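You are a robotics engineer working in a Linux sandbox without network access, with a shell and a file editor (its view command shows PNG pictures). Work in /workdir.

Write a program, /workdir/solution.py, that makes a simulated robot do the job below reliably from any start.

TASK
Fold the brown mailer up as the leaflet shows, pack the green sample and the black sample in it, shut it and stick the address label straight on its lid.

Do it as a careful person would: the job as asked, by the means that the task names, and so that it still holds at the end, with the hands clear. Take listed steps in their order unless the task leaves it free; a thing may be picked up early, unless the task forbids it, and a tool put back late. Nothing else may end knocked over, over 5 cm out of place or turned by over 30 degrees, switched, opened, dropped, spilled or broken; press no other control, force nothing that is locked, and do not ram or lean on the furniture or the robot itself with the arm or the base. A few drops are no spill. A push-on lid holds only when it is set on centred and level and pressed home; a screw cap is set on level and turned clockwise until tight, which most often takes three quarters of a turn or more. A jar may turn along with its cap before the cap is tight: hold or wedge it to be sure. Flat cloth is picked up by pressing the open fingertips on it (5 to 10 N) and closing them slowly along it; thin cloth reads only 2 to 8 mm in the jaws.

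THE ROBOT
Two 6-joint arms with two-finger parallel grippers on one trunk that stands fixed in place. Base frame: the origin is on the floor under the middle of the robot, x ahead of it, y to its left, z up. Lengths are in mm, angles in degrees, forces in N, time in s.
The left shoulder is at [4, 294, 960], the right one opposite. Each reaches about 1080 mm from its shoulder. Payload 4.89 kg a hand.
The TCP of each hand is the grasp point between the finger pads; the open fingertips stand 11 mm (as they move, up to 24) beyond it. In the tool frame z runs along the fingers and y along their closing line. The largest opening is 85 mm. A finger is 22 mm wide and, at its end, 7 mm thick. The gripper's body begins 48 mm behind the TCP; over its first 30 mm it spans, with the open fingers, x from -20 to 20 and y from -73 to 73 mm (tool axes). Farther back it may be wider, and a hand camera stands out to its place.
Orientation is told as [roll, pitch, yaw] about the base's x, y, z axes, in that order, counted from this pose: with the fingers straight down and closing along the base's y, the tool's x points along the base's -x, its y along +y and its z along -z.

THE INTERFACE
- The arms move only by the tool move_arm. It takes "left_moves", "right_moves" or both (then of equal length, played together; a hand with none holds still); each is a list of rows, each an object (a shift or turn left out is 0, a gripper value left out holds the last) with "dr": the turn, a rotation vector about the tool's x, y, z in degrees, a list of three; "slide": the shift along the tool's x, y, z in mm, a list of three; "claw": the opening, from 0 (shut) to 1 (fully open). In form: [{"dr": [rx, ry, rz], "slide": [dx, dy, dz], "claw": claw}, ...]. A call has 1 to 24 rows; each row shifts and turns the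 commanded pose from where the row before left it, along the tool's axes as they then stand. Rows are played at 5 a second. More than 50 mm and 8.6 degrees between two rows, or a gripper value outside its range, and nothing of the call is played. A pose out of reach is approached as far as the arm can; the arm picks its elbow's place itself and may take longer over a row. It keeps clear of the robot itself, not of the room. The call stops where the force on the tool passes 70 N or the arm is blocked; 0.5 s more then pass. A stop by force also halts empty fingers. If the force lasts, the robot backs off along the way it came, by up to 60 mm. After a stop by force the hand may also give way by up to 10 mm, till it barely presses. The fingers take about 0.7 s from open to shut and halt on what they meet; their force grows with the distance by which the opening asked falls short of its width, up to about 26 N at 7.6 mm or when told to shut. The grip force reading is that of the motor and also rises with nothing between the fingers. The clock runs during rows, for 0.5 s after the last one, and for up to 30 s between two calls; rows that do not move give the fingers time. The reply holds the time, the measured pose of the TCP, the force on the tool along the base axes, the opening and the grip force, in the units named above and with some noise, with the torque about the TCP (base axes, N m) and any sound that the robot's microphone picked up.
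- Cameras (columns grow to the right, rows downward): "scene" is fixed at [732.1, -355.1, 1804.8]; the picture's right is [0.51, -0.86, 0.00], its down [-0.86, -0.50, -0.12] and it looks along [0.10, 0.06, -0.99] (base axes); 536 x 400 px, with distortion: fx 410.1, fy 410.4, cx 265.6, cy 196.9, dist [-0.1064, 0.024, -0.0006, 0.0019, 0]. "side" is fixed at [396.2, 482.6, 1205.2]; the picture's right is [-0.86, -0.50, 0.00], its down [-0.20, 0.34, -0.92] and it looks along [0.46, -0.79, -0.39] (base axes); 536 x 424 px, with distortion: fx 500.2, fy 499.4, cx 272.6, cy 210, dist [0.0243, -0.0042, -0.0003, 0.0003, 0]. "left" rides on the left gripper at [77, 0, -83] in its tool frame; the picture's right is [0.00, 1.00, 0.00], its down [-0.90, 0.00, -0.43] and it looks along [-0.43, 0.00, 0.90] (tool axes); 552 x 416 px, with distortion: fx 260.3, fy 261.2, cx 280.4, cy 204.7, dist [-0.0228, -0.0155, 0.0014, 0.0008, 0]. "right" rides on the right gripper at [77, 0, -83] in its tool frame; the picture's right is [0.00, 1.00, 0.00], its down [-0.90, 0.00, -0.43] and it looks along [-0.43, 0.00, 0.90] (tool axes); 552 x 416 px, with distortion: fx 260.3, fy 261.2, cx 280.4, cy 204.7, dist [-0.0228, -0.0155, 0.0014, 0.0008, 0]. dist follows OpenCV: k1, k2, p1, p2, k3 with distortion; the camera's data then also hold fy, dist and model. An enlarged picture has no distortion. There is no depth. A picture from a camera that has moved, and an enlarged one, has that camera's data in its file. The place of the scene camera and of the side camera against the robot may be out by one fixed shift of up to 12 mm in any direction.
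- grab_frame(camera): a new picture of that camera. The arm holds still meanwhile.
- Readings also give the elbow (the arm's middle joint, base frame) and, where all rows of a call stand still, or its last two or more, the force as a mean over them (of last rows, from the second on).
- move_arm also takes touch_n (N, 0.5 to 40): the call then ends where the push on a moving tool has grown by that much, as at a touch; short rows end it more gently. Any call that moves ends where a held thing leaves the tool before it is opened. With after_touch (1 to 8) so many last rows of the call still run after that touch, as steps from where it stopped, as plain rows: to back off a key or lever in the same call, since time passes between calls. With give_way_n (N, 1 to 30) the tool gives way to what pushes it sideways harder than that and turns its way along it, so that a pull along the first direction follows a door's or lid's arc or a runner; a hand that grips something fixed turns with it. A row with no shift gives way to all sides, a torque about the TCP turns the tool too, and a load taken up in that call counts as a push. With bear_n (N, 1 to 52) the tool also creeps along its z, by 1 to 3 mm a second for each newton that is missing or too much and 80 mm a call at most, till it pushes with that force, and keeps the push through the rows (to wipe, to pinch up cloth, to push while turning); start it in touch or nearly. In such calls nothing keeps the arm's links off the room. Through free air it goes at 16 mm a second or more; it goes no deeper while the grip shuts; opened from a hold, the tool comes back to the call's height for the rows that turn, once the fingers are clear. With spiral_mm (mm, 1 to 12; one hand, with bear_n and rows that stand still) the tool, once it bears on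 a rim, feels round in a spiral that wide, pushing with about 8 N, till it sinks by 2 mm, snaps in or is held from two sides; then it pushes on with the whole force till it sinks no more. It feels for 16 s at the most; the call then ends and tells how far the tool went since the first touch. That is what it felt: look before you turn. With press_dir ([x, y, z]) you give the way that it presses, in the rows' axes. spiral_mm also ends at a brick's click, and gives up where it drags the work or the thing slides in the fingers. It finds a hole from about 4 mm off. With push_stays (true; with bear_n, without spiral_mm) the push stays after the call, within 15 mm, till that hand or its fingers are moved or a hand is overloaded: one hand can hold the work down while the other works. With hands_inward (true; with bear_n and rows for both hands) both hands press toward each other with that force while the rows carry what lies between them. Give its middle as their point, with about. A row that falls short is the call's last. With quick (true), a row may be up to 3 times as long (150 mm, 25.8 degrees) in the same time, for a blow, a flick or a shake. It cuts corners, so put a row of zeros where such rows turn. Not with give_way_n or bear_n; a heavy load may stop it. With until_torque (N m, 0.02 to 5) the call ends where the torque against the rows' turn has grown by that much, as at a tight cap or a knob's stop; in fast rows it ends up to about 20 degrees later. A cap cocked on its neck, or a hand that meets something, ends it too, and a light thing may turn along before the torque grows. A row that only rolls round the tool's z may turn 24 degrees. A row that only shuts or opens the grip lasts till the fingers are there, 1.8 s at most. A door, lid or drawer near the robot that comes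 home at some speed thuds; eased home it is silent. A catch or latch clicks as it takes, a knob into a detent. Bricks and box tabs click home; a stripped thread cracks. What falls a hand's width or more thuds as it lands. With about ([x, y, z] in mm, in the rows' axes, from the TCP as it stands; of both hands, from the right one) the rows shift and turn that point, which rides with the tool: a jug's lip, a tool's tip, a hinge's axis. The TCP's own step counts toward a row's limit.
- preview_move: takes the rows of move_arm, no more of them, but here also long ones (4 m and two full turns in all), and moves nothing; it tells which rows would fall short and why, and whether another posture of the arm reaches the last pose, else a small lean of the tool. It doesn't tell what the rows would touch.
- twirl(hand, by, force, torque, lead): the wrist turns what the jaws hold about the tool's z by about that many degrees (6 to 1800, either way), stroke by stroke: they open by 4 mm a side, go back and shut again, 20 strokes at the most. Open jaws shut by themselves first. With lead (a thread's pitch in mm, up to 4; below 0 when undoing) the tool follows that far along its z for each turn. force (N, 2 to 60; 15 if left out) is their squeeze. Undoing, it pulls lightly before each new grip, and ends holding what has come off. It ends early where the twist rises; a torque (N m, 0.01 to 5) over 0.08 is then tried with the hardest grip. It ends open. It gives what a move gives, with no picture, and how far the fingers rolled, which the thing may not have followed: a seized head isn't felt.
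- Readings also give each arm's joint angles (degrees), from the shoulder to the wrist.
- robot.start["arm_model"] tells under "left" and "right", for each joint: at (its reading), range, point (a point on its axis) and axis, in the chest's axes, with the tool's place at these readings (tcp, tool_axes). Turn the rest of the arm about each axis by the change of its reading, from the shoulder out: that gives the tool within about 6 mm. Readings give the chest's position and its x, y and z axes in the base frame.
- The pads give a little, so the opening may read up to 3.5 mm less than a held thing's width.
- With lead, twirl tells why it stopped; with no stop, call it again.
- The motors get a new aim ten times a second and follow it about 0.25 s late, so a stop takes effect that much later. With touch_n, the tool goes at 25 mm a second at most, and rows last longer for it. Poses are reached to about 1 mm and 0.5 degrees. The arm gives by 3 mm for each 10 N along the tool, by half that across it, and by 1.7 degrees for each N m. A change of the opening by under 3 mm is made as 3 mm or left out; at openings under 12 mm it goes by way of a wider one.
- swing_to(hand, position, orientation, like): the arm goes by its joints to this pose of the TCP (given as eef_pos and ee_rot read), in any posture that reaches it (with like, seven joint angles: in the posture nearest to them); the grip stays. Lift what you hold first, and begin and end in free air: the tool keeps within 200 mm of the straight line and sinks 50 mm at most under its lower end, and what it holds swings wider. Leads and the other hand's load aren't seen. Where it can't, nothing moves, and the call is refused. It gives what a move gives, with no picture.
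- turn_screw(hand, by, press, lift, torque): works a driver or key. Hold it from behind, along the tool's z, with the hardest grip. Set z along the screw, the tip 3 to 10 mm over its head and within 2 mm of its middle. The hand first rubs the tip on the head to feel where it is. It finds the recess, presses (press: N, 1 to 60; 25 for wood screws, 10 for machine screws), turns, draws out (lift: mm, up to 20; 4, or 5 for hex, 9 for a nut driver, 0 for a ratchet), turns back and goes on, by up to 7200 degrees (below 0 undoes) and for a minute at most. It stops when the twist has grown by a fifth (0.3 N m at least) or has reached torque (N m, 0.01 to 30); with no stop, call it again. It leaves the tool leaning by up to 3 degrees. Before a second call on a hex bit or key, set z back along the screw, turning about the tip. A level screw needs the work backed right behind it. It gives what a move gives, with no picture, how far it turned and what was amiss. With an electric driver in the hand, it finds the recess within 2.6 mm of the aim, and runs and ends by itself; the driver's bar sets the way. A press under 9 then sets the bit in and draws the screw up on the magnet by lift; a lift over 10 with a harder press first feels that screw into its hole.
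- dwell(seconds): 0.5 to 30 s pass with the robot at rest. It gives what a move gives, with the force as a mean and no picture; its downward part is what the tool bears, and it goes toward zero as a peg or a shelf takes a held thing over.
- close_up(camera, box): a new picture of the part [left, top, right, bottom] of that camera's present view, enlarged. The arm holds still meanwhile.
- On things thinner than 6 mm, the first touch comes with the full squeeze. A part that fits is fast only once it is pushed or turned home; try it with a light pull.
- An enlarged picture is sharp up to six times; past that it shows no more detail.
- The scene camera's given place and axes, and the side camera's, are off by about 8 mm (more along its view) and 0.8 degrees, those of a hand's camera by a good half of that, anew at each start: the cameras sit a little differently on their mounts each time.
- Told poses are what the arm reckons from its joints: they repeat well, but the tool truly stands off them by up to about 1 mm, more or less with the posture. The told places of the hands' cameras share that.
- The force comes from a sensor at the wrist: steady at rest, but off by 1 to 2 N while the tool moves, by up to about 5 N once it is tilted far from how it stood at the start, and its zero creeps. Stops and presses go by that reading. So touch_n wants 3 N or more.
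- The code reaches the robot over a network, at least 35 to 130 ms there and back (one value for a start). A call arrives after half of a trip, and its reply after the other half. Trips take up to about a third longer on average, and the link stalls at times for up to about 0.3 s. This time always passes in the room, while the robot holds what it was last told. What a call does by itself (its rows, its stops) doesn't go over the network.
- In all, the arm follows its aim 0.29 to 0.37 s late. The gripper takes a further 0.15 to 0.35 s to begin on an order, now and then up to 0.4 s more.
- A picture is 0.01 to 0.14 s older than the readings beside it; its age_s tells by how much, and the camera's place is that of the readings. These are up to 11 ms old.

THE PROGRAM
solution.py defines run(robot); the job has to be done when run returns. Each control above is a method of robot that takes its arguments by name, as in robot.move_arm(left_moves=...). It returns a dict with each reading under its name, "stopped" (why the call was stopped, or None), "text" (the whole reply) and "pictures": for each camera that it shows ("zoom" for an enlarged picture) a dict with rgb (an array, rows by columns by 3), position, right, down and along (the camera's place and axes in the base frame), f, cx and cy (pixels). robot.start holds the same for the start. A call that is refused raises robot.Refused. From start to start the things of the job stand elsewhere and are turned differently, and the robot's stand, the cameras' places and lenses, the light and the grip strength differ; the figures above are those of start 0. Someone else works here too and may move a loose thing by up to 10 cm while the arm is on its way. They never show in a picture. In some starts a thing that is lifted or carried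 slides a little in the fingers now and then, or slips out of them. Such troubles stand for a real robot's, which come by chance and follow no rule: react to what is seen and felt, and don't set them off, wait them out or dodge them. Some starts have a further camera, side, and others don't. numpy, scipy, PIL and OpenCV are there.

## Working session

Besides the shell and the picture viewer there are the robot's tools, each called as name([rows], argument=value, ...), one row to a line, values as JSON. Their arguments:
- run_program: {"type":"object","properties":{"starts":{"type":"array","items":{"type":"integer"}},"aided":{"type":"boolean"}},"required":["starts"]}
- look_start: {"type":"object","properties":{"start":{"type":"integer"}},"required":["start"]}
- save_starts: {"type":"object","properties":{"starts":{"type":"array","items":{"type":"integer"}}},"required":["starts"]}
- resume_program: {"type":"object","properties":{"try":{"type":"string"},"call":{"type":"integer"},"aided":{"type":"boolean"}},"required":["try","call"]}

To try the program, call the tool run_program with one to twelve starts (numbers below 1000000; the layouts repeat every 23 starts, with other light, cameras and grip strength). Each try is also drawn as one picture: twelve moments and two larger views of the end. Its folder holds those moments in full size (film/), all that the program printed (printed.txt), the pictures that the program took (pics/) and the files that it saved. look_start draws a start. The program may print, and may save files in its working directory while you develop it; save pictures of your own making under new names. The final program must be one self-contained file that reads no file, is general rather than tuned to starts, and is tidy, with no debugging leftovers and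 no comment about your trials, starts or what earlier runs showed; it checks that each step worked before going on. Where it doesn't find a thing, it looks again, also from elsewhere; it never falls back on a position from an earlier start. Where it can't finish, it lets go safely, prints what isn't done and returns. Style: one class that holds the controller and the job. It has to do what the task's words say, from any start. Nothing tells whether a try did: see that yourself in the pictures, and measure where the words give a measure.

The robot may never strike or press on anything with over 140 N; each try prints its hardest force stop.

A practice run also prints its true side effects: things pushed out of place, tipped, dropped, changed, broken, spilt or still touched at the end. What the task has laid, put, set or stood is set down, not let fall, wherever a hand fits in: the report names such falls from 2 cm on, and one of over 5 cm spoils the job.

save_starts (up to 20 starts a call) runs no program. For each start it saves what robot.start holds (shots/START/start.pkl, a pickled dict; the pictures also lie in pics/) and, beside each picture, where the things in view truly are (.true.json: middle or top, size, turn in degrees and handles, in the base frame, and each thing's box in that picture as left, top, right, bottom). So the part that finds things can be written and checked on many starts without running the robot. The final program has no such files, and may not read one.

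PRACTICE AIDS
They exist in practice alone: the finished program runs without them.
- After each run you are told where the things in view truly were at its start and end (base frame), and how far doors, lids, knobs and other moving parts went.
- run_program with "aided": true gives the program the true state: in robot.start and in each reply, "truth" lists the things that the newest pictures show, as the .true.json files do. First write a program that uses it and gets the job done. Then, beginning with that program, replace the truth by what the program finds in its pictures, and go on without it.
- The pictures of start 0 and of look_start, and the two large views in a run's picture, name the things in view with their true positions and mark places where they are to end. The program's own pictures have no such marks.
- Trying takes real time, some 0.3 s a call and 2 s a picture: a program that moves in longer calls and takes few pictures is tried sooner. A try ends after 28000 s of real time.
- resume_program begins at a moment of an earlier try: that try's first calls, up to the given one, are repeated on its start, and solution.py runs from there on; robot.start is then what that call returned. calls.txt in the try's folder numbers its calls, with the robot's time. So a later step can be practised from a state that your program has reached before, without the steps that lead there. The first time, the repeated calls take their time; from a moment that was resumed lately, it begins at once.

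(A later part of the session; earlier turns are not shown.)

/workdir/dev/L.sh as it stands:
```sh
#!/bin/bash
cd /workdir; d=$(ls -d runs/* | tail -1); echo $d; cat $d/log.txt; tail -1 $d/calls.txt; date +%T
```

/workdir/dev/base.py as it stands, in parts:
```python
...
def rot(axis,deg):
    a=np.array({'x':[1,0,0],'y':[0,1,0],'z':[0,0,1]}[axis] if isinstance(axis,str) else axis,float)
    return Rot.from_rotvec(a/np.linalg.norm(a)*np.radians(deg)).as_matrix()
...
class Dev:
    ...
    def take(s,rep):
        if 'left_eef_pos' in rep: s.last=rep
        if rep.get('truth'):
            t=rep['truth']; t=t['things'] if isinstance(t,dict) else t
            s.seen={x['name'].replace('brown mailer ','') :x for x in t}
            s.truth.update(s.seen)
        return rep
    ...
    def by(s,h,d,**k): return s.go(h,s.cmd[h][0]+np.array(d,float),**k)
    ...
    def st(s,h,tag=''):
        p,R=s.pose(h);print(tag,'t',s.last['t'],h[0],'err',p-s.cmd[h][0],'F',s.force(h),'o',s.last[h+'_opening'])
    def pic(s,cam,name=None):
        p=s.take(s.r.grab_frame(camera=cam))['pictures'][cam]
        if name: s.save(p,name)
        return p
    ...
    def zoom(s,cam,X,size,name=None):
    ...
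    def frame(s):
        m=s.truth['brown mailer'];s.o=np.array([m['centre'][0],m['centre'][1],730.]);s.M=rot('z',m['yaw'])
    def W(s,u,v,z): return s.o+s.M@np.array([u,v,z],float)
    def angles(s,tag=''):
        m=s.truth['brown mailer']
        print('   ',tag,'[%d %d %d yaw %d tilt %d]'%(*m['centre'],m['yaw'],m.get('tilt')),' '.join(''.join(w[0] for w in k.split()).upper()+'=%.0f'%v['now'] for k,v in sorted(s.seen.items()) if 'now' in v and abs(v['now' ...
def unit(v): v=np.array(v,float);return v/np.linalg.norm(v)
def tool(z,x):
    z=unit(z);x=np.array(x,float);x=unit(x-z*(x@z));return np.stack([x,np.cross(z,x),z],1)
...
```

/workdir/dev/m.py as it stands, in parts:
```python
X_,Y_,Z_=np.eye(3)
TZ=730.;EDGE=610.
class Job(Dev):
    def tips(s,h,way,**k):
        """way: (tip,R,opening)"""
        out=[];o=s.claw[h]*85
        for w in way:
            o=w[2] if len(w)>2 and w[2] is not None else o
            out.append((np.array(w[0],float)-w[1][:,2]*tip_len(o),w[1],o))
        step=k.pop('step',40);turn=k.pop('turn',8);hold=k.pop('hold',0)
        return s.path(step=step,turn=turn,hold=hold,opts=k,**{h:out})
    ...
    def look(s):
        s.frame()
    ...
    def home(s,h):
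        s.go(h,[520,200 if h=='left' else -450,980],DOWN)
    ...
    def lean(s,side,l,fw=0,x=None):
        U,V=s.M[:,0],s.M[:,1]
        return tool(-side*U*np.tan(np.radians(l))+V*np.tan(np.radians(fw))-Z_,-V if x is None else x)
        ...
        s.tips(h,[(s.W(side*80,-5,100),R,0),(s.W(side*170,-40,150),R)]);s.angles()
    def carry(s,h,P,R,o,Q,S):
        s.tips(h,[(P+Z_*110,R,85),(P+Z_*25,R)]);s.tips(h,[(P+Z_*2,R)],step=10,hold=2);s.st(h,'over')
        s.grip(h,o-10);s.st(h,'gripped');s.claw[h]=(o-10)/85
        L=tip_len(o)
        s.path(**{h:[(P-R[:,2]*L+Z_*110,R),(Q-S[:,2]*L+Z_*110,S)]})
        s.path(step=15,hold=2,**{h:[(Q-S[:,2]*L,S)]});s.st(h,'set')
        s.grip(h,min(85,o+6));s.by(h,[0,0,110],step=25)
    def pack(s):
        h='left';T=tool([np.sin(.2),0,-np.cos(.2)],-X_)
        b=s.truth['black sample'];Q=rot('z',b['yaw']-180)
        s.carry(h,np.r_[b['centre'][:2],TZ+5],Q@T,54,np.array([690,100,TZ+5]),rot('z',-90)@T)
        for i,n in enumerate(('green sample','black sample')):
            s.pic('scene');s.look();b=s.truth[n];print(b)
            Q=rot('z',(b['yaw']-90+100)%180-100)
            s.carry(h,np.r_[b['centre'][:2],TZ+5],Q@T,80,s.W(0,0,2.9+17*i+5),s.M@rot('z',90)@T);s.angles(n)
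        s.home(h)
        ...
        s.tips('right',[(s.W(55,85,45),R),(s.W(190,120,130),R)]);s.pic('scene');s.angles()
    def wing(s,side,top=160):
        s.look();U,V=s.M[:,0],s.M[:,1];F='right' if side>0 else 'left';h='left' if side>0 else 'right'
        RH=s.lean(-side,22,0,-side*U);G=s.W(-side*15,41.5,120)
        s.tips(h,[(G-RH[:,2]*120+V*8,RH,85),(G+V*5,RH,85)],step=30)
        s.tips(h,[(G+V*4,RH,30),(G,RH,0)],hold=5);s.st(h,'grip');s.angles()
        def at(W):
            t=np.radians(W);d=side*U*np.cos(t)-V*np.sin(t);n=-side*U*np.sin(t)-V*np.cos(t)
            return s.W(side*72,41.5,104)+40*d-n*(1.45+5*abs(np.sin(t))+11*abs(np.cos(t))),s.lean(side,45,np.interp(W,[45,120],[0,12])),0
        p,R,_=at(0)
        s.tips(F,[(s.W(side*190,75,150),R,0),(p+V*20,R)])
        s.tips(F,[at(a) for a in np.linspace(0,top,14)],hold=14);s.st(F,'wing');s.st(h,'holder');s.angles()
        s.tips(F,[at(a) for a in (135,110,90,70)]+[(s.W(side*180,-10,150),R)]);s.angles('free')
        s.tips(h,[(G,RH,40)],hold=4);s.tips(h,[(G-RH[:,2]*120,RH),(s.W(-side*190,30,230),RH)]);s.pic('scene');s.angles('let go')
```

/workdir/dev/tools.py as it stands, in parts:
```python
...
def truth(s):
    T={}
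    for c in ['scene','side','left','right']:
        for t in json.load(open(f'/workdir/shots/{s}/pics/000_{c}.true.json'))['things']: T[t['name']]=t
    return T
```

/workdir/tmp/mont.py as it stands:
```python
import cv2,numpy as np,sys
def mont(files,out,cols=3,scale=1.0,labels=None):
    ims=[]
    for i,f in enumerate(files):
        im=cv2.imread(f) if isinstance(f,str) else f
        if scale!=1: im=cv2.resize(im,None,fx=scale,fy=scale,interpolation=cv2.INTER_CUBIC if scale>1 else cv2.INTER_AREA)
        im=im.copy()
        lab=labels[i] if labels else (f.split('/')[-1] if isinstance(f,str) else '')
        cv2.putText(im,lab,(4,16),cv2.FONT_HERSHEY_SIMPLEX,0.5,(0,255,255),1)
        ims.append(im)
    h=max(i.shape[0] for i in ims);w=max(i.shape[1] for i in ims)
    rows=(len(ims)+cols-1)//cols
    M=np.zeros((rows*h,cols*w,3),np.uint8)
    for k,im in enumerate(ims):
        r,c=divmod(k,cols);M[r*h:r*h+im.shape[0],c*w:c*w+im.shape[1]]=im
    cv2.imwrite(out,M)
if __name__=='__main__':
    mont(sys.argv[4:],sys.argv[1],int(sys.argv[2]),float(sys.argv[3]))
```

resume_program(try="runs/021_start19", call=163, aided=true)

```text
start 19: the program ran to its end; ended at 411 s after 43 calls; force stops 0; side effects: ml mailer on the floor; ml black is still touched; picture: runs/022_start19/film.png
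truly, at the start (base frame, mm): brown mailer middle [732.0, -298.0, 731.0], turned 67.0 degrees; green sample middle [799.0, 75.0, 738.0], turned 1.0 degrees; brown mailer inside top [729.0, -297.0, 733.0], turned 67.0 degrees; black sample middle [932.0, 37.0, 738.0], turned 160.0 degrees; address label middle [809.0, -570.0, 806.0], turned -59.0 degrees; brown mailer left lid wing middle [567.0, -329.0, 731.0], turned to 0.0 degrees (shut 90.0, open 0.0); brown mailer left back ear middle [630.0, -361.0, 731.0], turned to 0.0 degrees (shut 90.0, open 0.0); brown mailer left inner wall middle [662.0, -462.0, 731.0], turned to -0.0 degrees (shut 90.0, open 0.0); brown mailer tuck flap middle [543.0, -217.0, 731.0], turned to -0.0 degrees (shut 90.0, open 0.0); brown mailer left wall top middle [675.0, -432.0, 731.0], turned to -0.0 degrees (shut 90.0, open 0.0); brown mailer lid middle [603.0, -243.0, 731.0], turned to -0.0 degrees (shut 90.0, open 0.0); brown mailer left outer wall middle [688.0, -402.0, 731.0], turned to -0.0 degrees (shut 90.0, open 0.0); brown mailer back wall middle [667.0, -270.0, 731.0], turned to -0.0 degrees (shut 90.0, open 0.0); brown mailer left front ear middle [757.0, -415.0, 731.0], turned to -0.0 degrees (shut 90.0, open 0.0); brown mailer right lid wing middle [641.0, -158.0, 731.0], turned to 0.0 degrees (shut 90.0, open 0.0); brown mailer right back ear middle [707.0, -181.0, 731.0], turned to 0.0 degrees (shut 90.0, open 0.0)
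truly, at the end (base frame, mm): brown mailer middle [525.0, -561.0, 43.0], turned 178.0 degrees; green sample middle [674.0, -149.0, 738.0], turned 90.0 degrees; brown mailer inside top [525.0, -563.0, 39.0], turned 178.0 degrees; black sample middle [569.0, -398.0, 863.0], turned 20.0 degrees; address label middle [809.0, -570.0, 806.0], turned -59.0 degrees; label feeder middle [864.0, -538.0, 767.0], turned -59.0 degrees
truly, parts that move: brown mailer left lid wing turns from 90 (shut) to 0 (open) degrees: 0 at the start, 0 to 1.5 on the way, 1.5 at the end; brown mailer left back ear turns from 90 (shut) to 0 (open) degrees: 0 at the start, 0 to 90.2 on the way, 89.3 at the end; brown mailer left inner wall turns from 90 (shut) to 0 (open) degrees: -0 at the start, -0 to 109.3 on the way, 97.4 at the end; brown mailer tuck flap turns from 90 (shut) to 0 (open) degrees: -0 at the start, -0 to 1.2 on the way, 1.1 at the end; brown mailer left wall top turns from 90 (shut) to 0 (open) degrees: -0 at the start, -0.1 to 100.1 on the way, 81.9 at the end; brown mailer lid turns from 90 (shut) to 0 (open) degrees: -0 at the start, -0 to 1.4 on the way, 1.3 at the end; brown mailer left outer wall turns from 90 (shut) to 0 (open) degrees: -0 at the start, -0 to 90.5 on the way, 89.6 at the end; brown mailer back wall turns from 90 (shut) to 0 (open) degrees: -0 at the start, -0 to 91.3 on the way, 90.8 at the end
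```

```bash
cd /workdir; dev/L.sh
```

```text
runs/022_start19
     [670 -150 731 yaw -90 tilt 0] LFE=89 LIW=100 LOW=90 LWT=79 RBE=89 RFE=89 RIW=94 ROW=90 RWT=85
  text: heard: click
seat t 337.3 l err [ 0.8 -0.2  8. ] F [-3.   0.9 14.9] o 0.0
     [670 -150 731 yaw -90 tilt 0] BW=75 FW=90 LBE=89 LFE=89 LIW=97 LOW=90 LWT=82 RWT=85
grip t 346.0 l err [1.1 1.3 1.5] F [-1.2  0.8  0.7] o 2.9
     [671 -149 732 yaw -90 tilt 0] BW=75 FW=90 LBE=89 LFE=89 LIW=97 LOW=90 LWT=82 RFE=89 RIW=94 ROW=90 RWT=85
behind t 350.3 r err [-0.2 -1.1 -1.9] F [ 0.9  1.1 -1.5] o 0.0
60 t 351.7 r err [ 0.3 -0.9 -1.7] F [ 0.8  1.3 -1.6] o 0.0
     [672 -149 732 yaw -90 tilt 0] BW=89 FW=90 LFE=89 LIW=97 LOW=90 LWT=82 RBE=89 RIW=94 ROW=90 RWT=85
56 t 353.0 r err [ 0.1 -1.1 -2. ] F [ 0.8  1.1 -1.5] o 0.0
     [672 -149 732 yaw -90 tilt 0] BW=89 FW=90 LFE=89 LIW=97 LOW=90 LWT=82 RBE=89 RIW=94 ROW=90 RWT=85
52 t 354.3 r err [ 0.1 -0.6 -2. ] F [ 1.1  1.5 -1.8] o 0.0
     [672 -149 732 yaw -90 tilt 0] BW=89 FW=90 LFE=89 LIW=97 LOW=90 LWT=82 RBE=89 RIW=94 ROW=90 RWT=85
48 t 355.6 r err [ 0.4 -1.4 -2. ] F [ 3.6  1.3 -0.5] o 0.0
     [670 -150 732 yaw -90 tilt 0] BW=91 FW=90 LFE=89 LIW=97 LOW=90 LWT=82 RBE=89 RIW=94 ROW=90 RWT=85
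44 t 356.9 r err [ 1.8 -2.1 -0.5] F [ 6.8 -0.1  0. ] o 0.0
     [669 -150 732 yaw -91 tilt 1] BW=91 FW=91 LFE=89 LIW=97 LOW=90 LWT=82 RBE=89 RIW=94 ROW=90 RWT=85
     [672 -150 732 yaw -90 tilt 1] BW=91 FW=90 LBE=89 LFE=89 LIW=97 LOW=90 LWT=82 RFE=89 RIW=94 RWT=85
     [671 -149 731 yaw -90 tilt 0] LFE=89 LOW=90 LWT=82 RBE=89 RFE=89 RIW=94 ROW=90 RWT=85
over t 374.2 l err [0.9 1.9 1.9] F [0.3 0.5 0.8] o 85.3
gripped t 376.4 l err [1.3 1.5 4.3] F [-0.9  0.5  4.8] o 53.9
set t 382.3 l err [1.4 0.6 1.4] F [-0.8  0.3  0.6] o 53.9
{'name': 'green sample', 'centre': [799.0, 77.0, 738.0], 'size': [80.0, 54.0, 17.0], 'yaw': -3.0, 'tilt': 0, 'foot_top_z': [730.0, 747.0]}
over t 389.6 l err [1.5 0.8 2. ] F [-0.6  0.7  1.2] o 85.3
gripped t 390.9 l err [1.5 0.8 2.2] F [-0.6  0.5  1.6] o 80.0
  text: heard: thud
set t 397.4 l err [ 2.  -0.4  1.5] F [-0.4  0.4  0.9] o 80.0
    green sample [525 -561 43 yaw 178 tilt 90] 
{'name': 'black sample', 'centre': [692.0, 103.0, 738.0], 'size': [80.0, 54.0, 17.0], 'yaw': 90.0, 'tilt': 0, 'foot_top_z': [730.0, 747.0]}
over t 405.0 l err [ 1.5 -0.1  1. ] F [0.2 0.1 0.7] o 85.3
gripped t 406.3 l err [ 1.5 -0.1  1.2] F [-0.2  0.2  1.6] o 80.0
  text: left hand out of reach, approached as far as the arm can: row 17 (row 17: joint 3 at its end (1 is at the shoulder); short by 14.0 mm and 2.0 degrees)
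SHORT t 410.7 l err [ 42.9 160.1  -4.1] F [ 1.3  2.9 -0.3] o 80.0
[48.9, 79.0, 0.0, 3.7, 93.8, 84.9, -20.5]
206 410.9 s close_up
18:36:36
```

```bash
cd /workdir; sed -n 180,196p runs/022_start19/calls.txt | tr '\n' ';'
python3 - <<'E'
s=open('dev/m.py').read()
s=s.replace("def carry(s,h,P,R,o,Q,S):\n        s.tips(h,[(P+Z_*110,R,85),(P+Z_*25,R)])","def carry(s,h,P,R,o,Q,S,via=[]):\n        s.tips(h,[(v,S) for v in via[:s.n2]]+[(P+Z_*110,R,85),(P+Z_*25,R)])")
s=s.replace("[(P-R[:,2]*L+Z_*110,R),(Q-S[:,2]*L+Z_*110,S)]","[(P-R[:,2]*L+Z_*110,R)]+[(v,S) for v in via]+[(Q-S[:,2]*L+Z_*110,S)]")
s=s.replace("s.M@rot('z',90)@T);s.angles(n)","s.M@rot('z',90)@T,[s.W(-230,-10,135)]);s.angles(n);s.n2=1")
s=s.replace("        b=s.truth['black sample'];Q=rot('z',b['yaw']-180)\n","        s.n2=0;b=s.truth['black sample'];Q=rot('z',b['yaw']-180)\n")
s=s.replace("        s.carry(h,np.r_[b['centre'][:2],TZ+5],Q@T,54","        if b['centre'][0]>900: s.carry(h,np.r_[b['centre'][:2],TZ+5],Q@T,54")
s=s.replace("s.angles(n);s.n2=1\n        s.home(h)","s.angles(n);s.n2=1\n        s.by(h,[-60,0,60]);s.home(h)")
open('dev/m.py','w').write(s)
E
cat > dev/r.py <<'E'
def run(robot):
    s=Job(robot);s.pic('scene');s.frame();s.angles()
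    try:
        s.pack();s.pic('scene');s.angles()
        s.wing(1);s.wing(-1)
    except Quit: pass
    s.zoom('scene',s.W(0,0,30),330,'top');s.zoom('side',s.W(0,0,60),330,'side')
E
cat dev/base.py dev/m.py dev/r.py > solution.py
```

```text
180 365.5 s move_arm;181 368.7 s move_arm;182 368.7 s grab_frame;183 372.5 s move_arm;184 374.2 s move_arm;185 376.4 s move_arm;186 379.5 s move_arm;187 382.3 s move_arm;188 384.1 s move_arm;189 385.9 s move_arm;190 385.9 s grab_frame;191 387.9 s move_arm;192 389.6 s move_arm;193 390.9 s move_arm;194 394.7 s move_arm;195 397.4 s move_arm;196 398.7 s move_arm;
```

resume_program(try="runs/022_start19", call=190, aided=true)

```text
start 19: the program ran to its end; ended at 468 s after 41 calls; force stops 0; side effects: none; picture: runs/023_start19/film.png
truly, at the start (base frame, mm): brown mailer middle [732.0, -298.0, 731.0], turned 67.0 degrees; green sample middle [799.0, 75.0, 738.0], turned 1.0 degrees; brown mailer inside top [729.0, -297.0, 733.0], turned 67.0 degrees; black sample middle [932.0, 37.0, 738.0], turned 160.0 degrees; address label middle [809.0, -570.0, 806.0], turned -59.0 degrees; brown mailer left lid wing middle [567.0, -329.0, 731.0], turned to 0.0 degrees (shut 90.0, open 0.0); brown mailer left back ear middle [630.0, -361.0, 731.0], turned to 0.0 degrees (shut 90.0, open 0.0); brown mailer left inner wall middle [662.0, -462.0, 731.0], turned to -0.0 degrees (shut 90.0, open 0.0); brown mailer tuck flap middle [543.0, -217.0, 731.0], turned to -0.0 degrees (shut 90.0, open 0.0); brown mailer left wall top middle [675.0, -432.0, 731.0], turned to -0.0 degrees (shut 90.0, open 0.0); brown mailer lid middle [603.0, -243.0, 731.0], turned to -0.0 degrees (shut 90.0, open 0.0); brown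 mailer left outer wall middle [688.0, -402.0, 731.0], turned to -0.0 degrees (shut 90.0, open 0.0); brown mailer back wall middle [667.0, -270.0, 731.0], turned to -0.0 degrees (shut 90.0, open 0.0); brown mailer left front ear middle [757.0, -415.0, 731.0], turned to -0.0 degrees (shut 90.0, open 0.0); brown mailer right lid wing middle [641.0, -158.0, 731.0], turned to 0.0 degrees (shut 90.0, open 0.0); brown mailer right back ear middle [707.0, -181.0, 731.0], turned to 0.0 degrees (shut 90.0, open 0.0)
truly, at the end (base frame, mm): brown mailer middle [649.0, -360.0, 731.0], turned -103.0 degrees; green sample middle [655.0, -362.0, 741.0], turned 76.0 degrees; black sample middle [652.0, -362.0, 758.0], turned 77.0 degrees; brown mailer tuck flap middle [658.0, -362.0, 891.0], turned to 0.3 degrees (shut 90.0, open 0.0); brown mailer lid middle [678.0, -367.0, 829.0], turned to 17.5 degrees (shut 90.0, open 0.0); brown mailer left lid wing middle [693.0, -276.0, 826.0], turned to 18.1 degrees (shut 90.0, open 0.0); brown mailer right lid wing middle [642.0, -433.0, 821.0], turned to 88.6 degrees (shut 90.0, open 0.0); brown mailer left wall top middle [668.0, -282.0, 791.0], turned to 86.8 degrees (shut 90.0, open 0.0); brown mailer right wall top middle [631.0, -438.0, 791.0], turned to 88.0 degrees (shut 90.0, open 0.0); brown mailer back wall middle [690.0, -370.0, 761.0], turned to 90.1 degrees (shut 90.0, open 0.0); brown mailer left inner wall middle [667.0, -286.0, 762.0], turned to 92.5 degrees (shut 90.0, open 0.0); brown mailer left back ear middle [691.0, -288.0, 759.0], turned to 89.3 degrees (shut 90.0, open 0.0); brown mailer left outer wall middle [669.0, -279.0, 761.0], turned to 89.5 degrees (shut 90.0, open 0.0); brown mailer front wall middle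 [609.0, -351.0, 761.0], turned to 90.4 degrees (shut 90.0, open 0.0); brown mailer right inner wall middle [632.0, -434.0, 762.0], turned to 91.3 degrees (shut 90.0, open 0.0); brown mailer right back ear middle [654.0, -444.0, 759.0], turned to 89.3 degrees (shut 90.0, open 0.0)
truly, parts that move: brown mailer left lid wing turns from 90 (shut) to 0 (open) degrees: 0 at the start, -1.3 to 18.1 on the way, 18.1 at the end; brown mailer left back ear turns from 90 (shut) to 0 (open) degrees: 0 at the start, 0 to 89.9 on the way, 89.3 at the end; brown mailer left inner wall turns from 90 (shut) to 0 (open) degrees: -0 at the start, -0 to 99.9 on the way, 92.5 at the end; brown mailer tuck flap turns from 90 (shut) to 0 (open) degrees: -0 at the start, -1.2 to 6.3 on the way, 0.3 at the end; brown mailer left wall top turns from 90 (shut) to 0 (open) degrees: -0 at the start, -0 to 86.9 on the way, 86.8 at the end; brown mailer lid turns from 90 (shut) to 0 (open) degrees: -0 at the start, -0 to 42.4 on the way, 17.5 at the end; brown mailer left outer wall turns from 90 (shut) to 0 (open) degrees: -0 at the start, -0 to 90.4 on the way, 89.5 at the end; brown mailer back wall turns from 90 (shut) to 0 (open) degrees: -0 at the start, -0 to 91.3 on the way, 90.1 at the end
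```

```bash
cd /workdir; dev/L.sh
```

```text
runs/023_start19
     [671 -149 731 yaw -90 tilt 0] BW=91 FW=90 LBE=89 LFE=89 LIW=97 LOW=90 LWT=82
{'name': 'green sample', 'centre': [799.0, 77.0, 738.0], 'size': [80.0, 54.0, 17.0], 'yaw': -3.0, 'tilt': 0, 'foot_top_z': [730.0, 747.0]}
over t 389.8 l err [-0.1 -0.5  0.3] F [-0.6  0.4  0.6] o 85.3
gripped t 391.1 l err [-0.1 -0.5  0.5] F [-0.8  0.9  1.3] o 80.0
set t 398.7 l err [-0.3 -0.1  1. ] F [-0.1  1.1  0.9] o 80.0
    green sample [671 -149 731 yaw -90 tilt 0] BW=91 FW=90 LIW=97 LOW=90 LWT=82 RIW=94 RWT=85
{'name': 'black sample', 'centre': [692.0, 103.0, 738.0], 'size': [80.0, 54.0, 17.0], 'yaw': 90.0, 'tilt': 0, 'foot_top_z': [730.0, 747.0]}
over t 406.5 l err [-0.  -0.4  0.2] F [-0.2  0.7  2. ] o 85.3
gripped t 408.0 l err [-0.  -0.4  0.5] F [-0.1  0.5  2.4] o 80.0
set t 413.5 l err [ 0.2 -0.2  0.6] F [0.  0.7 1.3] o 80.0
    black sample [671 -149 731 yaw -90 tilt 0] BW=91 FW=90 LIW=97 LOW=90 LWT=82 RIW=94 RWT=85
     [671 -149 731 yaw -90 tilt 0] LFE=89 LIW=97 LOW=90 LWT=82 RBE=89 RIW=94 ROW=90 RWT=85
grip t 426.9 l err [ 1.2 -1.8  6.3] F [ 1.  -1.9 10.3] o 4.3
     [670 -155 737 yaw -90 tilt 7] BW=90 FW=90 LBE=89 LFE=89 LIW=92 LOW=90 LWT=87 L=10
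wing t 436.7 r err [-0.2 -0.8 -0.9] F [0.5 0.8 0.7] o 0.0
holder t 436.7 l err [ 1.8 -0.1  6.3] F [ 1.6  0.3 11. ] o 3.2
     [668 -153 737 yaw -90 tilt 8] BW=90 FW=90 LWT=87 L=9 RBE=89 RIW=91 RLW=156 ROW=90 RWT=88
    free [667 -153 737 yaw -90 tilt 8] BW=90 FW=90 LBE=89 LFE=89 LIW=92 LOW=90 LWT=87 L=9 RLW=89
    let go [679 -147 731 yaw -99 tilt 0] BW=90 LOW=90 LWT=87 L=14 RBE=89 RIW=91 RLW=89 ROW=90 RWT=88
grip t 450.4 r err [ 0.6 -0.6 -1.4] F [1.1 0.3 0.1] o 43.2
     [720 -145 734 yaw -107 tilt 2] BW=90 FW=90 LWT=87 L=19 RBE=89 RIW=91 RLW=89 ROW=90 RWT=88 TF=5
wing t 461.9 l err [0.1 0.4 0.4] F [-1.4  1.6 -0.1] o 0.0
holder t 461.9 r err [ 0.8 -0.8 -1.3] F [ 1.2 -0.3  0.4] o 42.3
     [717 -148 732 yaw -108 tilt 0] FW=90 LBE=89 LFE=89 LIW=92 LLW=18 LOW=90 LWT=87 L=18 RLW=89 RWT=88 TF=6
    free [717 -148 732 yaw -108 tilt 0] BW=90 FW=90 LLW=18 LWT=87 L=18 RBE=89 RIW=91 RLW=89 ROW=90 RWT=88 TF=6
  text: stopped in row 3 (right hand): the held thing left the tool; the commanded pose is now the measured one
  stopped: stopped in row 3 (right hand): the held thing left the tool; the commanded pose is now the
    let go [649 -360 731 yaw -103 tilt 0] BW=90 FW=90 LBE=89 LIW=92 LLW=18 LOW=90 LWT=87 L=18 RLW=89 RWT=88
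231 467.6 s close_up
18:39:42
```

```bash
cd /workdir; sed -n 200,215p runs/023_start19/calls.txt | tr '\n' ';'
python3 - <<'E'
s=open('dev/m.py').read()
i=s.index("    def wing(s,side")
s=s[:i]+'''    def wing(s,side,top=168):
        s.look();U,V=s.M[:,0],s.M[:,1];F='right' if side>0 else 'left';h='left' if side>0 else 'right'
        RH=s.lean(-side,10,0,-side*U);G=s.W(-side*5,41.5,152);s.held=(h,G,RH,side)
        s.tips(h,[(s.W(-side*150,0,260),RH,85),(G-RH[:,2]*70+V*4,RH,85),(G+V*4,RH,85)],step=30)
        s.tips(h,[(G+V*3,RH,30),(G,RH,0)],hold=5);s.st(h,'grip');s.angles()
        s.by(h,[0,0,-3],hold=1);s.st(h,'load');s.angles()
        def at(W):
            t=np.radians(W);d=side*U*np.cos(t)-V*np.sin(t);n=-side*U*np.sin(t)-V*np.cos(t)
            return s.W(side*72,41.5,104)+40*d-n*(1.45+5*abs(np.sin(t))+11*abs(np.cos(t))),s.lean(side,45,np.interp(W,[45,120],[0,12])),0
        p,R,_=at(0)
        s.tips(F,[(s.W(side*190,75,150),R,0),(p+V*20,R)])
        s.tips(F,[at(a) for a in np.linspace(0,top,14)],hold=14);s.st(F,'wing');s.st(h,'holder');s.angles()
        s.tips(F,[at(a) for a in (135,110,90,70)]+[(s.W(side*180,-10,150),R)]);s.angles('free')
    def untuck(s):
        h,G,RH,side=s.held
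        s.tips(h,[(G,RH)]);s.tips(h,[(G,RH,40)],hold=4);s.tips(h,[(G-RH[:,2]*70,RH),(s.W(-side*190,30,230),RH)]);s.pic('scene');s.angles('let go')
    def apex(s,L):
        return s.W(0,41.5-79.5*np.sin(np.radians(L)),60.5+79.5*np.cos(np.radians(L)))
    def crease(s):
        h,G,RH,side=s.held;U,V=s.M[:,0],s.M[:,1];g=G-s.apex(0)
        def at(L,a,out=0,o=None):
            Q=rot(U,a);return s.apex(L)+Q@(g-RH[:,2]*out)-Z_*2,Q@RH,o
        for L,a in ((-12,20),(-22,45),(-28,65),(-30,85)):
            s.tips(h,[at(L,a)],step=10,turn=5,hold=2);s.st(h,str(a));s.angles()
        s.take(s.r.dwell(seconds=3));s.zoom('side',s.W(0,0,90),400,'crease')
        s.tips(h,[at(-22,65),at(-12,57)],step=10,turn=5);s.angles()
        s.tips(h,[at(-12,57,0,30)],hold=4);s.tips(h,[at(-12,57,60)]);s.pic('scene');s.angles('creased')
    def vee(s,L,T,r1=35,r2=35):
        U,V=s.M[:,0],s.M[:,1];A=s.apex(L)
        d=lambda a:-V*np.sin(np.radians(a))+Z_*np.cos(np.radians(a))
        lo=A-r1*d(L)+1.45*d(L-90);up=A+r2*d(L+T)+1.45*d(L+T-90);y=unit(lo-up)
        return (lo+up)/2,tool(np.cross(y,U),-U),min(85,np.linalg.norm(lo-up))
    def shut(s,Tmax):
        s.look();h='left';U,V=s.M[:,0],s.M[:,1]
        R=tool(-V*np.sin(np.radians(20))-Z_*np.cos(np.radians(20)),-U);y=np.cross(R[:,2],U);y*=np.sign(y@V)
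        lo=lambda v,z:(s.W(0,v,z)-y*42,R,85)
        s.tips(h,[(s.W(0,-30,240),R,85),lo(75,200),lo(72,122)]);s.st(h,'behind');s.angles()
        s.tips(h,[lo(45,120),lo(22,114)],step=12,hold=1);s.st(h,'pushed');s.angles()
        for L,T,r1,r2 in ((30,60,25,42),(30,80,30,40),(30,100,35,38),(32,Tmax,35,35)):
            s.tips(h,[s.vee(L,T,r1,r2)],step=6,turn=5,hold=3);s.st(h,str((L,T)));s.angles()
        s.zoom('side',s.W(0,0,90),400,'vee')
        for L,T,r1,r2 in ((42,120,35,32),(52,118,35,28),(62,112,35,24)):
            s.tips(h,[s.vee(L,T,r1,r2)],step=6,turn=5,hold=3);s.st(h,str((L,T)));s.angles()
        s.zoom('side',s.W(0,0,90),400,'carry')
        p,R,o=s.vee(62,112,35,24);y=R[:,1]*np.sign(R[:,1]@V);lo0=p+y*o/2
        s.tips(h,[(lo0-y*40,R,80)],hold=3);s.angles('opened')
        for L in (72,82,88,92):
            s.tips(h,[(s.vee(L,112,30,24)[0]+y*0+s.vee(L,112,30,24)[1][:,1]*np.sign(s.vee(L,112,30,24)[1][:,1]@V)*s.vee(L,112,30,24)[2]/2-y*40,R)],step=5,hold=2);s.st(h,str(L));s.angles()
        s.by(h,[0,0,15],step=4,hold=2);s.angles('up');s.by(h,[0,0,100]);s.home(h);s.take(s.r.dwell(seconds=3));s.pic('scene');s.angles('shut')
'''
open('dev/m.py','w').write(s)
E
cat > dev/r.py <<'E'
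def run(robot):
    s=Job(robot);s.pic('scene');s.frame();s.angles()
    try:
        s.wing(-1);s.untuck();s.wing(1);s.crease();s.shut(120)
    except Quit: pass
    s.zoom('scene',s.W(0,0,30),330,'top');s.zoom('side',s.W(0,0,60),330,'side')
E
cat dev/base.py dev/m.py dev/r.py > solution.py
```

```text
200 401.9 s grab_frame;201 404.8 s move_arm;202 406.5 s move_arm;203 408.0 s move_arm;204 410.8 s move_arm;205 413.5 s move_arm;206 414.8 s move_arm;207 416.5 s move_arm;208 417.9 s move_arm;209 420.6 s move_arm;210 420.7 s grab_frame;211 424.8 s move_arm;212 426.9 s move_arm;213 429.7 s move_arm;214 435.2 s move_arm;215 436.7 s move_arm;
```

resume_program(try="runs/023_start19", call=209, aided=true)

```text
start 19: the program ran to its end; ended at 487 s after 34 calls; force stops 0; side effects: none; picture: runs/024_start19/film.png
truly, at the start (base frame, mm): brown mailer middle [732.0, -298.0, 731.0], turned 67.0 degrees; green sample middle [799.0, 75.0, 738.0], turned 1.0 degrees; brown mailer inside top [729.0, -297.0, 733.0], turned 67.0 degrees; black sample middle [932.0, 37.0, 738.0], turned 160.0 degrees; address label middle [809.0, -570.0, 806.0], turned -59.0 degrees; brown mailer left lid wing middle [567.0, -329.0, 731.0], turned to 0.0 degrees (shut 90.0, open 0.0); brown mailer left back ear middle [630.0, -361.0, 731.0], turned to 0.0 degrees (shut 90.0, open 0.0); brown mailer left inner wall middle [662.0, -462.0, 731.0], turned to -0.0 degrees (shut 90.0, open 0.0); brown mailer tuck flap middle [543.0, -217.0, 731.0], turned to -0.0 degrees (shut 90.0, open 0.0); brown mailer left wall top middle [675.0, -432.0, 731.0], turned to -0.0 degrees (shut 90.0, open 0.0); brown mailer lid middle [603.0, -243.0, 731.0], turned to -0.0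 degrees (shut 90.0, open 0.0); brown mailer left outer wall middle [688.0, -402.0, 731.0], turned to -0.0 degrees (shut 90.0, open 0.0); brown mailer back wall middle [667.0, -270.0, 731.0], turned to -0.0 degrees (shut 90.0, open 0.0); brown mailer left front ear middle [757.0, -415.0, 731.0], turned to -0.0 degrees (shut 90.0, open 0.0); brown mailer right lid wing middle [641.0, -158.0, 731.0], turned to 0.0 degrees (shut 90.0, open 0.0); brown mailer right back ear middle [707.0, -181.0, 731.0], turned to 0.0 degrees (shut 90.0, open 0.0)
truly, at the end (base frame, mm): brown mailer middle [672.0, -150.0, 731.0], turned -90.0 degrees; green sample middle [671.0, -149.0, 741.0], turned 90.0 degrees; brown mailer inside top [676.0, -150.0, 733.0], turned -90.0 degrees; black sample middle [672.0, -149.0, 758.0], turned 91.0 degrees; address label middle [809.0, -570.0, 806.0], turned -59.0 degrees; brown mailer tuck flap middle [694.0, -150.0, 885.0], turned to 55.3 degrees (shut 90.0, open 0.0); brown mailer right lid wing middle [694.0, -220.0, 830.0], turned to 93.3 degrees (shut 90.0, open 0.0); brown mailer right wall top middle [673.0, -230.0, 791.0], turned to 84.8 degrees (shut 90.0, open 0.0); brown mailer lid middle [715.0, -149.0, 830.0], turned to -0.8 degrees (shut 90.0, open 0.0); brown mailer left lid wing middle [693.0, -79.0, 830.0], turned to 94.8 degrees (shut 90.0, open 0.0); brown mailer right outer wall middle [673.0, -233.0, 761.0], turned to 89.5 degrees (shut 90.0, open 0.0); brown mailer right front ear middle [649.0, -230.0, 759.0], turned to 89.3 degrees (shut 90.0, open 0.0); brown mailer right inner wall middle [673.0, -226.0, 762.0], turned to 94.5 degrees (shut 90.0, open 0.0); brown mailer right back ear middle [697.0, -230.0, 759.0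], turned to 89.3 degrees (shut 90.0, open 0.0); brown mailer left wall top middle [672.0, -70.0, 791.0], turned to 81.9 degrees (shut 90.0, open 0.0); brown mailer front wall middle [631.0, -150.0, 761.0], turned to 90.9 degrees (shut 90.0, open 0.0)
truly, parts that move: brown mailer left lid wing turns from 90 (shut) to 0 (open) degrees: 0 at the start, 0 to 165.9 on the way, 94.8 at the end; brown mailer left back ear turns from 90 (shut) to 0 (open) degrees: 0 at the start, 0 to 0 on the way, 0 at the end; brown mailer left inner wall turns from 90 (shut) to 0 (open) degrees: -0 at the start, -0 to 97.4 on the way, 97.3 at the end; brown mailer tuck flap turns from 90 (shut) to 0 (open) degrees: -0 at the start, -0.1 to 97.5 on the way, 55.3 at the end; brown mailer left wall top turns from 90 (shut) to 0 (open) degrees: -0 at the start, -0 to 81.9 on the way, 81.9 at the end; brown mailer lid turns from 90 (shut) to 0 (open) degrees: -0 at the start, -0.8 to 7.6 on the way, -0.8 at the end; brown mailer left outer wall turns from 90 (shut) to 0 (open) degrees: -0 at the start, -0 to 89.6 on the way, 89.6 at the end; brown mailer back wall turns from 90 (shut) to 0 (open) degrees: -0 at the start, -0 to 90.8 on the way, 89.9 at the end
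```

```bash
cd /workdir; dev/L.sh | sed -E 's/ (L|R)(BE|FE|IW|OW|WT)=[0-9]+//g'
```

```text
runs/024_start19
     [671 -149 731 yaw -90 tilt 0]
grip t 427.5 r err [-0.2 -0.7 -0.5] F [ 0.7  0.  -0.5] o 2.9
     [671 -149 731 yaw -90 tilt 0] BW=91 FW=90
load t 428.7 r err [ 0.1 -0.7  2.5] F [0.3 0.1 5.8] o 2.9
     [671 -149 732 yaw -90 tilt 0] BW=90 FW=90
wing t 438.4 l err [-0.   0.7 -1.1] F [-2.1  1.7  0.4] o 0.0
holder t 438.4 r err [ 0.6 -0.7  2.3] F [ 0.8 -0.3  5.7] o 2.9
     [671 -149 732 yaw -90 tilt 0] BW=90 FW=90 LLW=166
    free [671 -149 732 yaw -90 tilt 0] BW=90 FW=90 LLW=95
    let go [671 -149 731 yaw -90 tilt 0] BW=90 FW=90 LLW=95
grip t 452.5 l err [ 0.7  0.8 -0.7] F [-0.8  0.6  0.6] o 2.9
     [672 -149 731 yaw -90 tilt 0] BW=90 FW=90 LLW=95
load t 453.6 l err [0.9 0.8 2.3] F [-1.   1.   5.5] o 2.9
     [672 -149 732 yaw -90 tilt 0] BW=90 FW=90 LLW=95
wing t 464.4 r err [-0.8 -1.5 -0.5] F [0.6 0.2 1.1] o 0.0
holder t 464.4 l err [1.  0.8 2.3] F [-0.4  0.6  5.5] o 2.9
     [672 -149 732 yaw -90 tilt 0] BW=90 FW=90 LLW=95 RLW=163
    free [672 -149 732 yaw -90 tilt 0] BW=90 FW=90 LLW=95 RLW=93
20 t 468.4 l err [0.3 0.8 2.1] F [-1.   0.8  7.1] o 2.9
     [673 -150 739 yaw -90 tilt 10] BW=90 FW=90 LLW=95 L=6 RLW=93 TF=23
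45 t 470.6 l err [0.8 1.1 3.8] F [0.8 1.3 9.5] o 2.9
     [674 -149 743 yaw -90 tilt 16] BW=90 FW=90 LLW=95 L=7 RLW=93 TF=54
65 t 472.5 l err [0.8 0.9 5. ] F [ 3.   1.9 13.6] o 2.9
     [675 -149 746 yaw -90 tilt 20] BW=90 FW=90 LLW=95 L=8 RLW=93 TF=78
85 t 474.4 l err [-1.   1.1  7.2] F [-1.5  2.  19.6] o 2.9
     [675 -149 745 yaw -90 tilt 19] BW=90 FW=91 LLW=95 L=6 RLW=93 TF=98
     [673 -150 737 yaw -90 tilt 7] BW=90 FW=91 LLW=95 RLW=93 TF=64
    creased [672 -150 731 yaw -90 tilt 0] BW=90 FW=91 LLW=95 RLW=93 TF=55
  text: left hand out of reach, approached as far as the arm can: row 11 (row 11: joint 3 at its end (1 is at the shoulder); short by 32.0 mm and 0.0 degrees)
SHORT t 486.9 l err [-59.    2.2  99.7] F [-0.8  0.4  0.8] o 85.3
[31.5, 67.0, 0.0, 7.3, 58.3, 79.9, -59.6]
243 487.2 s close_up
18:44:16
```

```bash
cd /workdir; tail -8 runs/024_start19/calls.txt | tr '\n' ';'
python3 - <<'E'
s=open('dev/m.py').read()
s=s.replace("tool(np.cross(y,U),-U),min","tool(np.cross(y,U),U),min").replace("s.look();h='left';U,V=s.M[:,0],s.M[:,1]\n        R=tool(-V*np.sin(np.radians(20))-Z_*np.cos(np.radians(20)),-U)","s.look();h='right';U,V=s.M[:,0],s.M[:,1]\n        R=tool(-V*np.sin(np.radians(20))-Z_*np.cos(np.radians(20)),U)")
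s=s.replace("[(s.W(0,-30,240),R,85),lo(75,200),lo(72,122)]","[(s.W(170,0,240),R,85),lo(62,200),lo(60,122)]")
open('dev/m.py','w').write(s)
E
cat > dev/r.py <<'E'
def run(robot):
    s=Job(robot);s.pic('scene');s.frame();s.angles()
    try:
        s.home('left');s.shut(120)
    except Quit: pass
    s.zoom('scene',s.W(0,0,30),330,'top');s.zoom('side',s.W(0,0,60),330,'side')
E
cat dev/base.py dev/m.py dev/r.py > solution.py
```

```text
236 480.1 s move_arm;237 482.6 s move_arm;238 483.7 s move_arm;239 483.8 s grab_frame;240 486.9 s move_arm;241 487.0 s grab_frame;242 487.1 s close_up;243 487.2 s close_up;
```

resume_program(try="runs/024_start19", call=239, aided=true)

```text
start 19: the program ran to its end; ended at 524 s after 26 calls; force stops 0; side effects: none; picture: runs/025_start19/film.png
truly, at the start (base frame, mm): brown mailer middle [732.0, -298.0, 731.0], turned 67.0 degrees; green sample middle [799.0, 75.0, 738.0], turned 1.0 degrees; brown mailer inside top [729.0, -297.0, 733.0], turned 67.0 degrees; black sample middle [932.0, 37.0, 738.0], turned 160.0 degrees; address label middle [809.0, -570.0, 806.0], turned -59.0 degrees; brown mailer left lid wing middle [567.0, -329.0, 731.0], turned to 0.0 degrees (shut 90.0, open 0.0); brown mailer left back ear middle [630.0, -361.0, 731.0], turned to 0.0 degrees (shut 90.0, open 0.0); brown mailer left inner wall middle [662.0, -462.0, 731.0], turned to -0.0 degrees (shut 90.0, open 0.0); brown mailer tuck flap middle [543.0, -217.0, 731.0], turned to -0.0 degrees (shut 90.0, open 0.0); brown mailer left wall top middle [675.0, -432.0, 731.0], turned to -0.0 degrees (shut 90.0, open 0.0); brown mailer lid middle [603.0, -243.0, 731.0], turned to -0.0 degrees (shut 90.0, open 0.0);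 brown mailer left outer wall middle [688.0, -402.0, 731.0], turned to -0.0 degrees (shut 90.0, open 0.0); brown mailer back wall middle [667.0, -270.0, 731.0], turned to -0.0 degrees (shut 90.0, open 0.0); brown mailer left front ear middle [757.0, -415.0, 731.0], turned to -0.0 degrees (shut 90.0, open 0.0); brown mailer right lid wing middle [641.0, -158.0, 731.0], turned to 0.0 degrees (shut 90.0, open 0.0); brown mailer right back ear middle [707.0, -181.0, 731.0], turned to 0.0 degrees (shut 90.0, open 0.0)
truly, at the end (base frame, mm): brown mailer middle [623.0, -150.0, 731.0], turned -90.0 degrees; green sample middle [627.0, -150.0, 741.0], turned 90.0 degrees; brown mailer inside top [627.0, -150.0, 733.0], turned -90.0 degrees; black sample middle [630.0, -150.0, 758.0], turned 90.0 degrees; address label middle [809.0, -570.0, 806.0], turned -59.0 degrees; brown mailer right lid wing middle [635.0, -221.0, 823.0], turned to 93.2 degrees (shut 90.0, open 0.0); brown mailer right wall top middle [623.0, -230.0, 791.0], turned to 84.8 degrees (shut 90.0, open 0.0); brown mailer right front ear middle [599.0, -230.0, 759.0], turned to 89.3 degrees (shut 90.0, open 0.0); brown mailer right outer wall middle [623.0, -234.0, 761.0], turned to 89.5 degrees (shut 90.0, open 0.0); brown mailer right inner wall middle [623.0, -227.0, 762.0], turned to 94.5 degrees (shut 90.0, open 0.0); brown mailer tuck flap middle [621.0, -150.0, 875.0], turned to 60.1 degrees (shut 90.0, open 0.0); brown mailer right back ear middle [647.0, -230.0, 759.0], turned to 89.3 degrees (shut 90.0, open 0.0); brown mailer left lid wing middle [635.0, -80.0, 823.0], turned to 94.7 degrees (shut 90.0, open 0.0); brown mailer left wall top middle [623.0, -70.0, 791.0], turned to 82.2 degrees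 (shut 90.0, open 0.0); brown mailer left outer wall middle [623.0, -67.0, 761.0], turned to 89.6 degrees (shut 90.0, open 0.0); brown mailer lid middle [655.0, -150.0, 829.0], turned to 14.2 degrees (shut 90.0, open 0.0)
truly, parts that move: brown mailer left lid wing turns from 90 (shut) to 0 (open) degrees: 0 at the start, 0 to 165.9 on the way, 94.7 at the end; brown mailer left back ear turns from 90 (shut) to 0 (open) degrees: 0 at the start, 0 to 0 on the way, 0 at the end; brown mailer left inner wall turns from 90 (shut) to 0 (open) degrees: -0 at the start, -0 to 97.4 on the way, 97 at the end; brown mailer tuck flap turns from 90 (shut) to 0 (open) degrees: -0 at the start, -0.1 to 106.3 on the way, 60.1 at the end; brown mailer left wall top turns from 90 (shut) to 0 (open) degrees: -0 at the start, -0 to 82.2 on the way, 82.2 at the end; brown mailer lid turns from 90 (shut) to 0 (open) degrees: -0 at the start, -4.6 to 30.6 on the way, 14.2 at the end; brown mailer left outer wall turns from 90 (shut) to 0 (open) degrees: -0 at the start, -0 to 89.6 on the way, 89.6 at the end; brown mailer back wall turns from 90 (shut) to 0 (open) degrees: -0 at the start, -0 to 91.1 on the way, 89.5 at the end
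```

```bash
cd /workdir; dev/L.sh | sed -E 's/ (L|R)(BE|FE|IW|OW|WT)=[0-9]+//g'; cd $(ls -d runs/* | tail -1); python3 ../../tmp/mont.py /tmp/m.png 2 0.9 vee.png carry.png top.png side.png
```

```text
runs/025_start19
     [672 -150 731 yaw -90 tilt 0] BW=90 FW=91 LLW=95 RLW=93 TF=55
behind t 491.9 r err [ 0.1 -0.1  0.1] F [ 0.3 -0.2 -1. ] o 85.3
     [672 -150 731 yaw -90 tilt 0] BW=90 FW=91 LLW=95 RLW=93 TF=55
pushed t 493.7 r err [ 0.4 -0.4  0.2] F [ 0.7 -0.3 -1.1] o 85.3
     [656 -150 732 yaw -90 tilt 0] BW=90 FW=91 LLW=95 L=2 RLW=93 TF=55
(30, 60) t 495.4 r err [ 0.7 -0.5  1.8] F [0.3 0.2 3.5] o 62.3
     [644 -150 732 yaw -90 tilt 1] BW=90 FW=91 LLW=95 L=-3 RLW=93 TF=63
(30, 80) t 497.1 r err [ 0.8 -0.6  1.9] F [0.8 0.1 3.1] o 57.7
     [641 -150 733 yaw -90 tilt 3] BW=90 FW=91 LLW=95 L=-5 RLW=93 TF=79
(30, 100) t 498.8 r err [ 0.7 -0.5  1.9] F [ 0.5 -0.1  3.3] o 51.9
     [624 -150 742 yaw -90 tilt 15] BW=90 FW=91 LLW=95 RLW=93 TF=82
(32, 120) t 500.6 r err [ 0.9 -0.9  2.8] F [ 1.  -0.6  6.4] o 51.3
     [624 -150 740 yaw -90 tilt 13] BW=90 FW=91 LLW=95 RLW=93 TF=87
(42, 120) t 502.4 r err [ 1.1 -0.3  4.7] F [ 1.4 -1.6  9.4] o 54.5
     [623 -150 738 yaw -90 tilt 9] BW=90 FW=91 LLW=95 RLW=93 TF=94
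(52, 118) t 504.2 r err [ 0.5 -0.6  3.7] F [ 1.6 -0.6  6.9] o 53.9
     [622 -150 734 yaw -90 tilt 4] BW=90 FW=91 LLW=95 RLW=93 TF=102
(62, 112) t 505.9 r err [ 1.9 -0.6  8.8] F [ 2.4 -2.3 18.1] o 53.9
     [622 -150 732 yaw -90 tilt 1] BW=90 FW=91 LLW=95 L=-4 RLW=93 TF=106
    opened [622 -150 731 yaw -90 tilt 0] BW=91 FW=91 LLW=95 L=10 RLW=93 TF=93
72 t 509.2 r err [ 1.  -0.1  5.5] F [ 0.3 -3.2 12.1] o 80.3
     [622 -150 731 yaw -90 tilt 0] BW=91 FW=91 LLW=95 L=14 RLW=93 TF=88
82 t 510.7 r err [ 0.4 -0.4 10.7] F [-4.2 -2.5 22.5] o 82.1
     [622 -150 731 yaw -90 tilt 0] BW=90 FW=91 LLW=95 L=20 RLW=93 TF=92
88 t 512.3 r err [ 0.2 -0.1 13.8] F [-5.  -3.2 29.8] o 83.5
     [623 -150 731 yaw -90 tilt 0] BW=88 FW=91 LLW=95 L=24 RLW=93 TF=94
92 t 513.6 r err [ 0.5  0.1 14.8] F [-6.6 -2.9 32. ] o 84.4
     [623 -150 732 yaw -90 tilt 1] BW=86 FW=90 LLW=95 L=31 RLW=93 TF=93
    up [623 -150 733 yaw -90 tilt 2] BW=88 FW=88 LLW=95 L=28 RLW=93 TF=89
  text: stopped in row 3 (right hand): the held thing left the tool; the commanded pose is now the measured one
  stopped: stopped in row 3 (right hand): the held thing left the tool; the commanded pose is now the
    shut [623 -150 731 yaw -90 tilt 0] FW=89 LLW=95 L=14 RLW=93 TF=60
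265 523.6 s close_up
18:47:49
```

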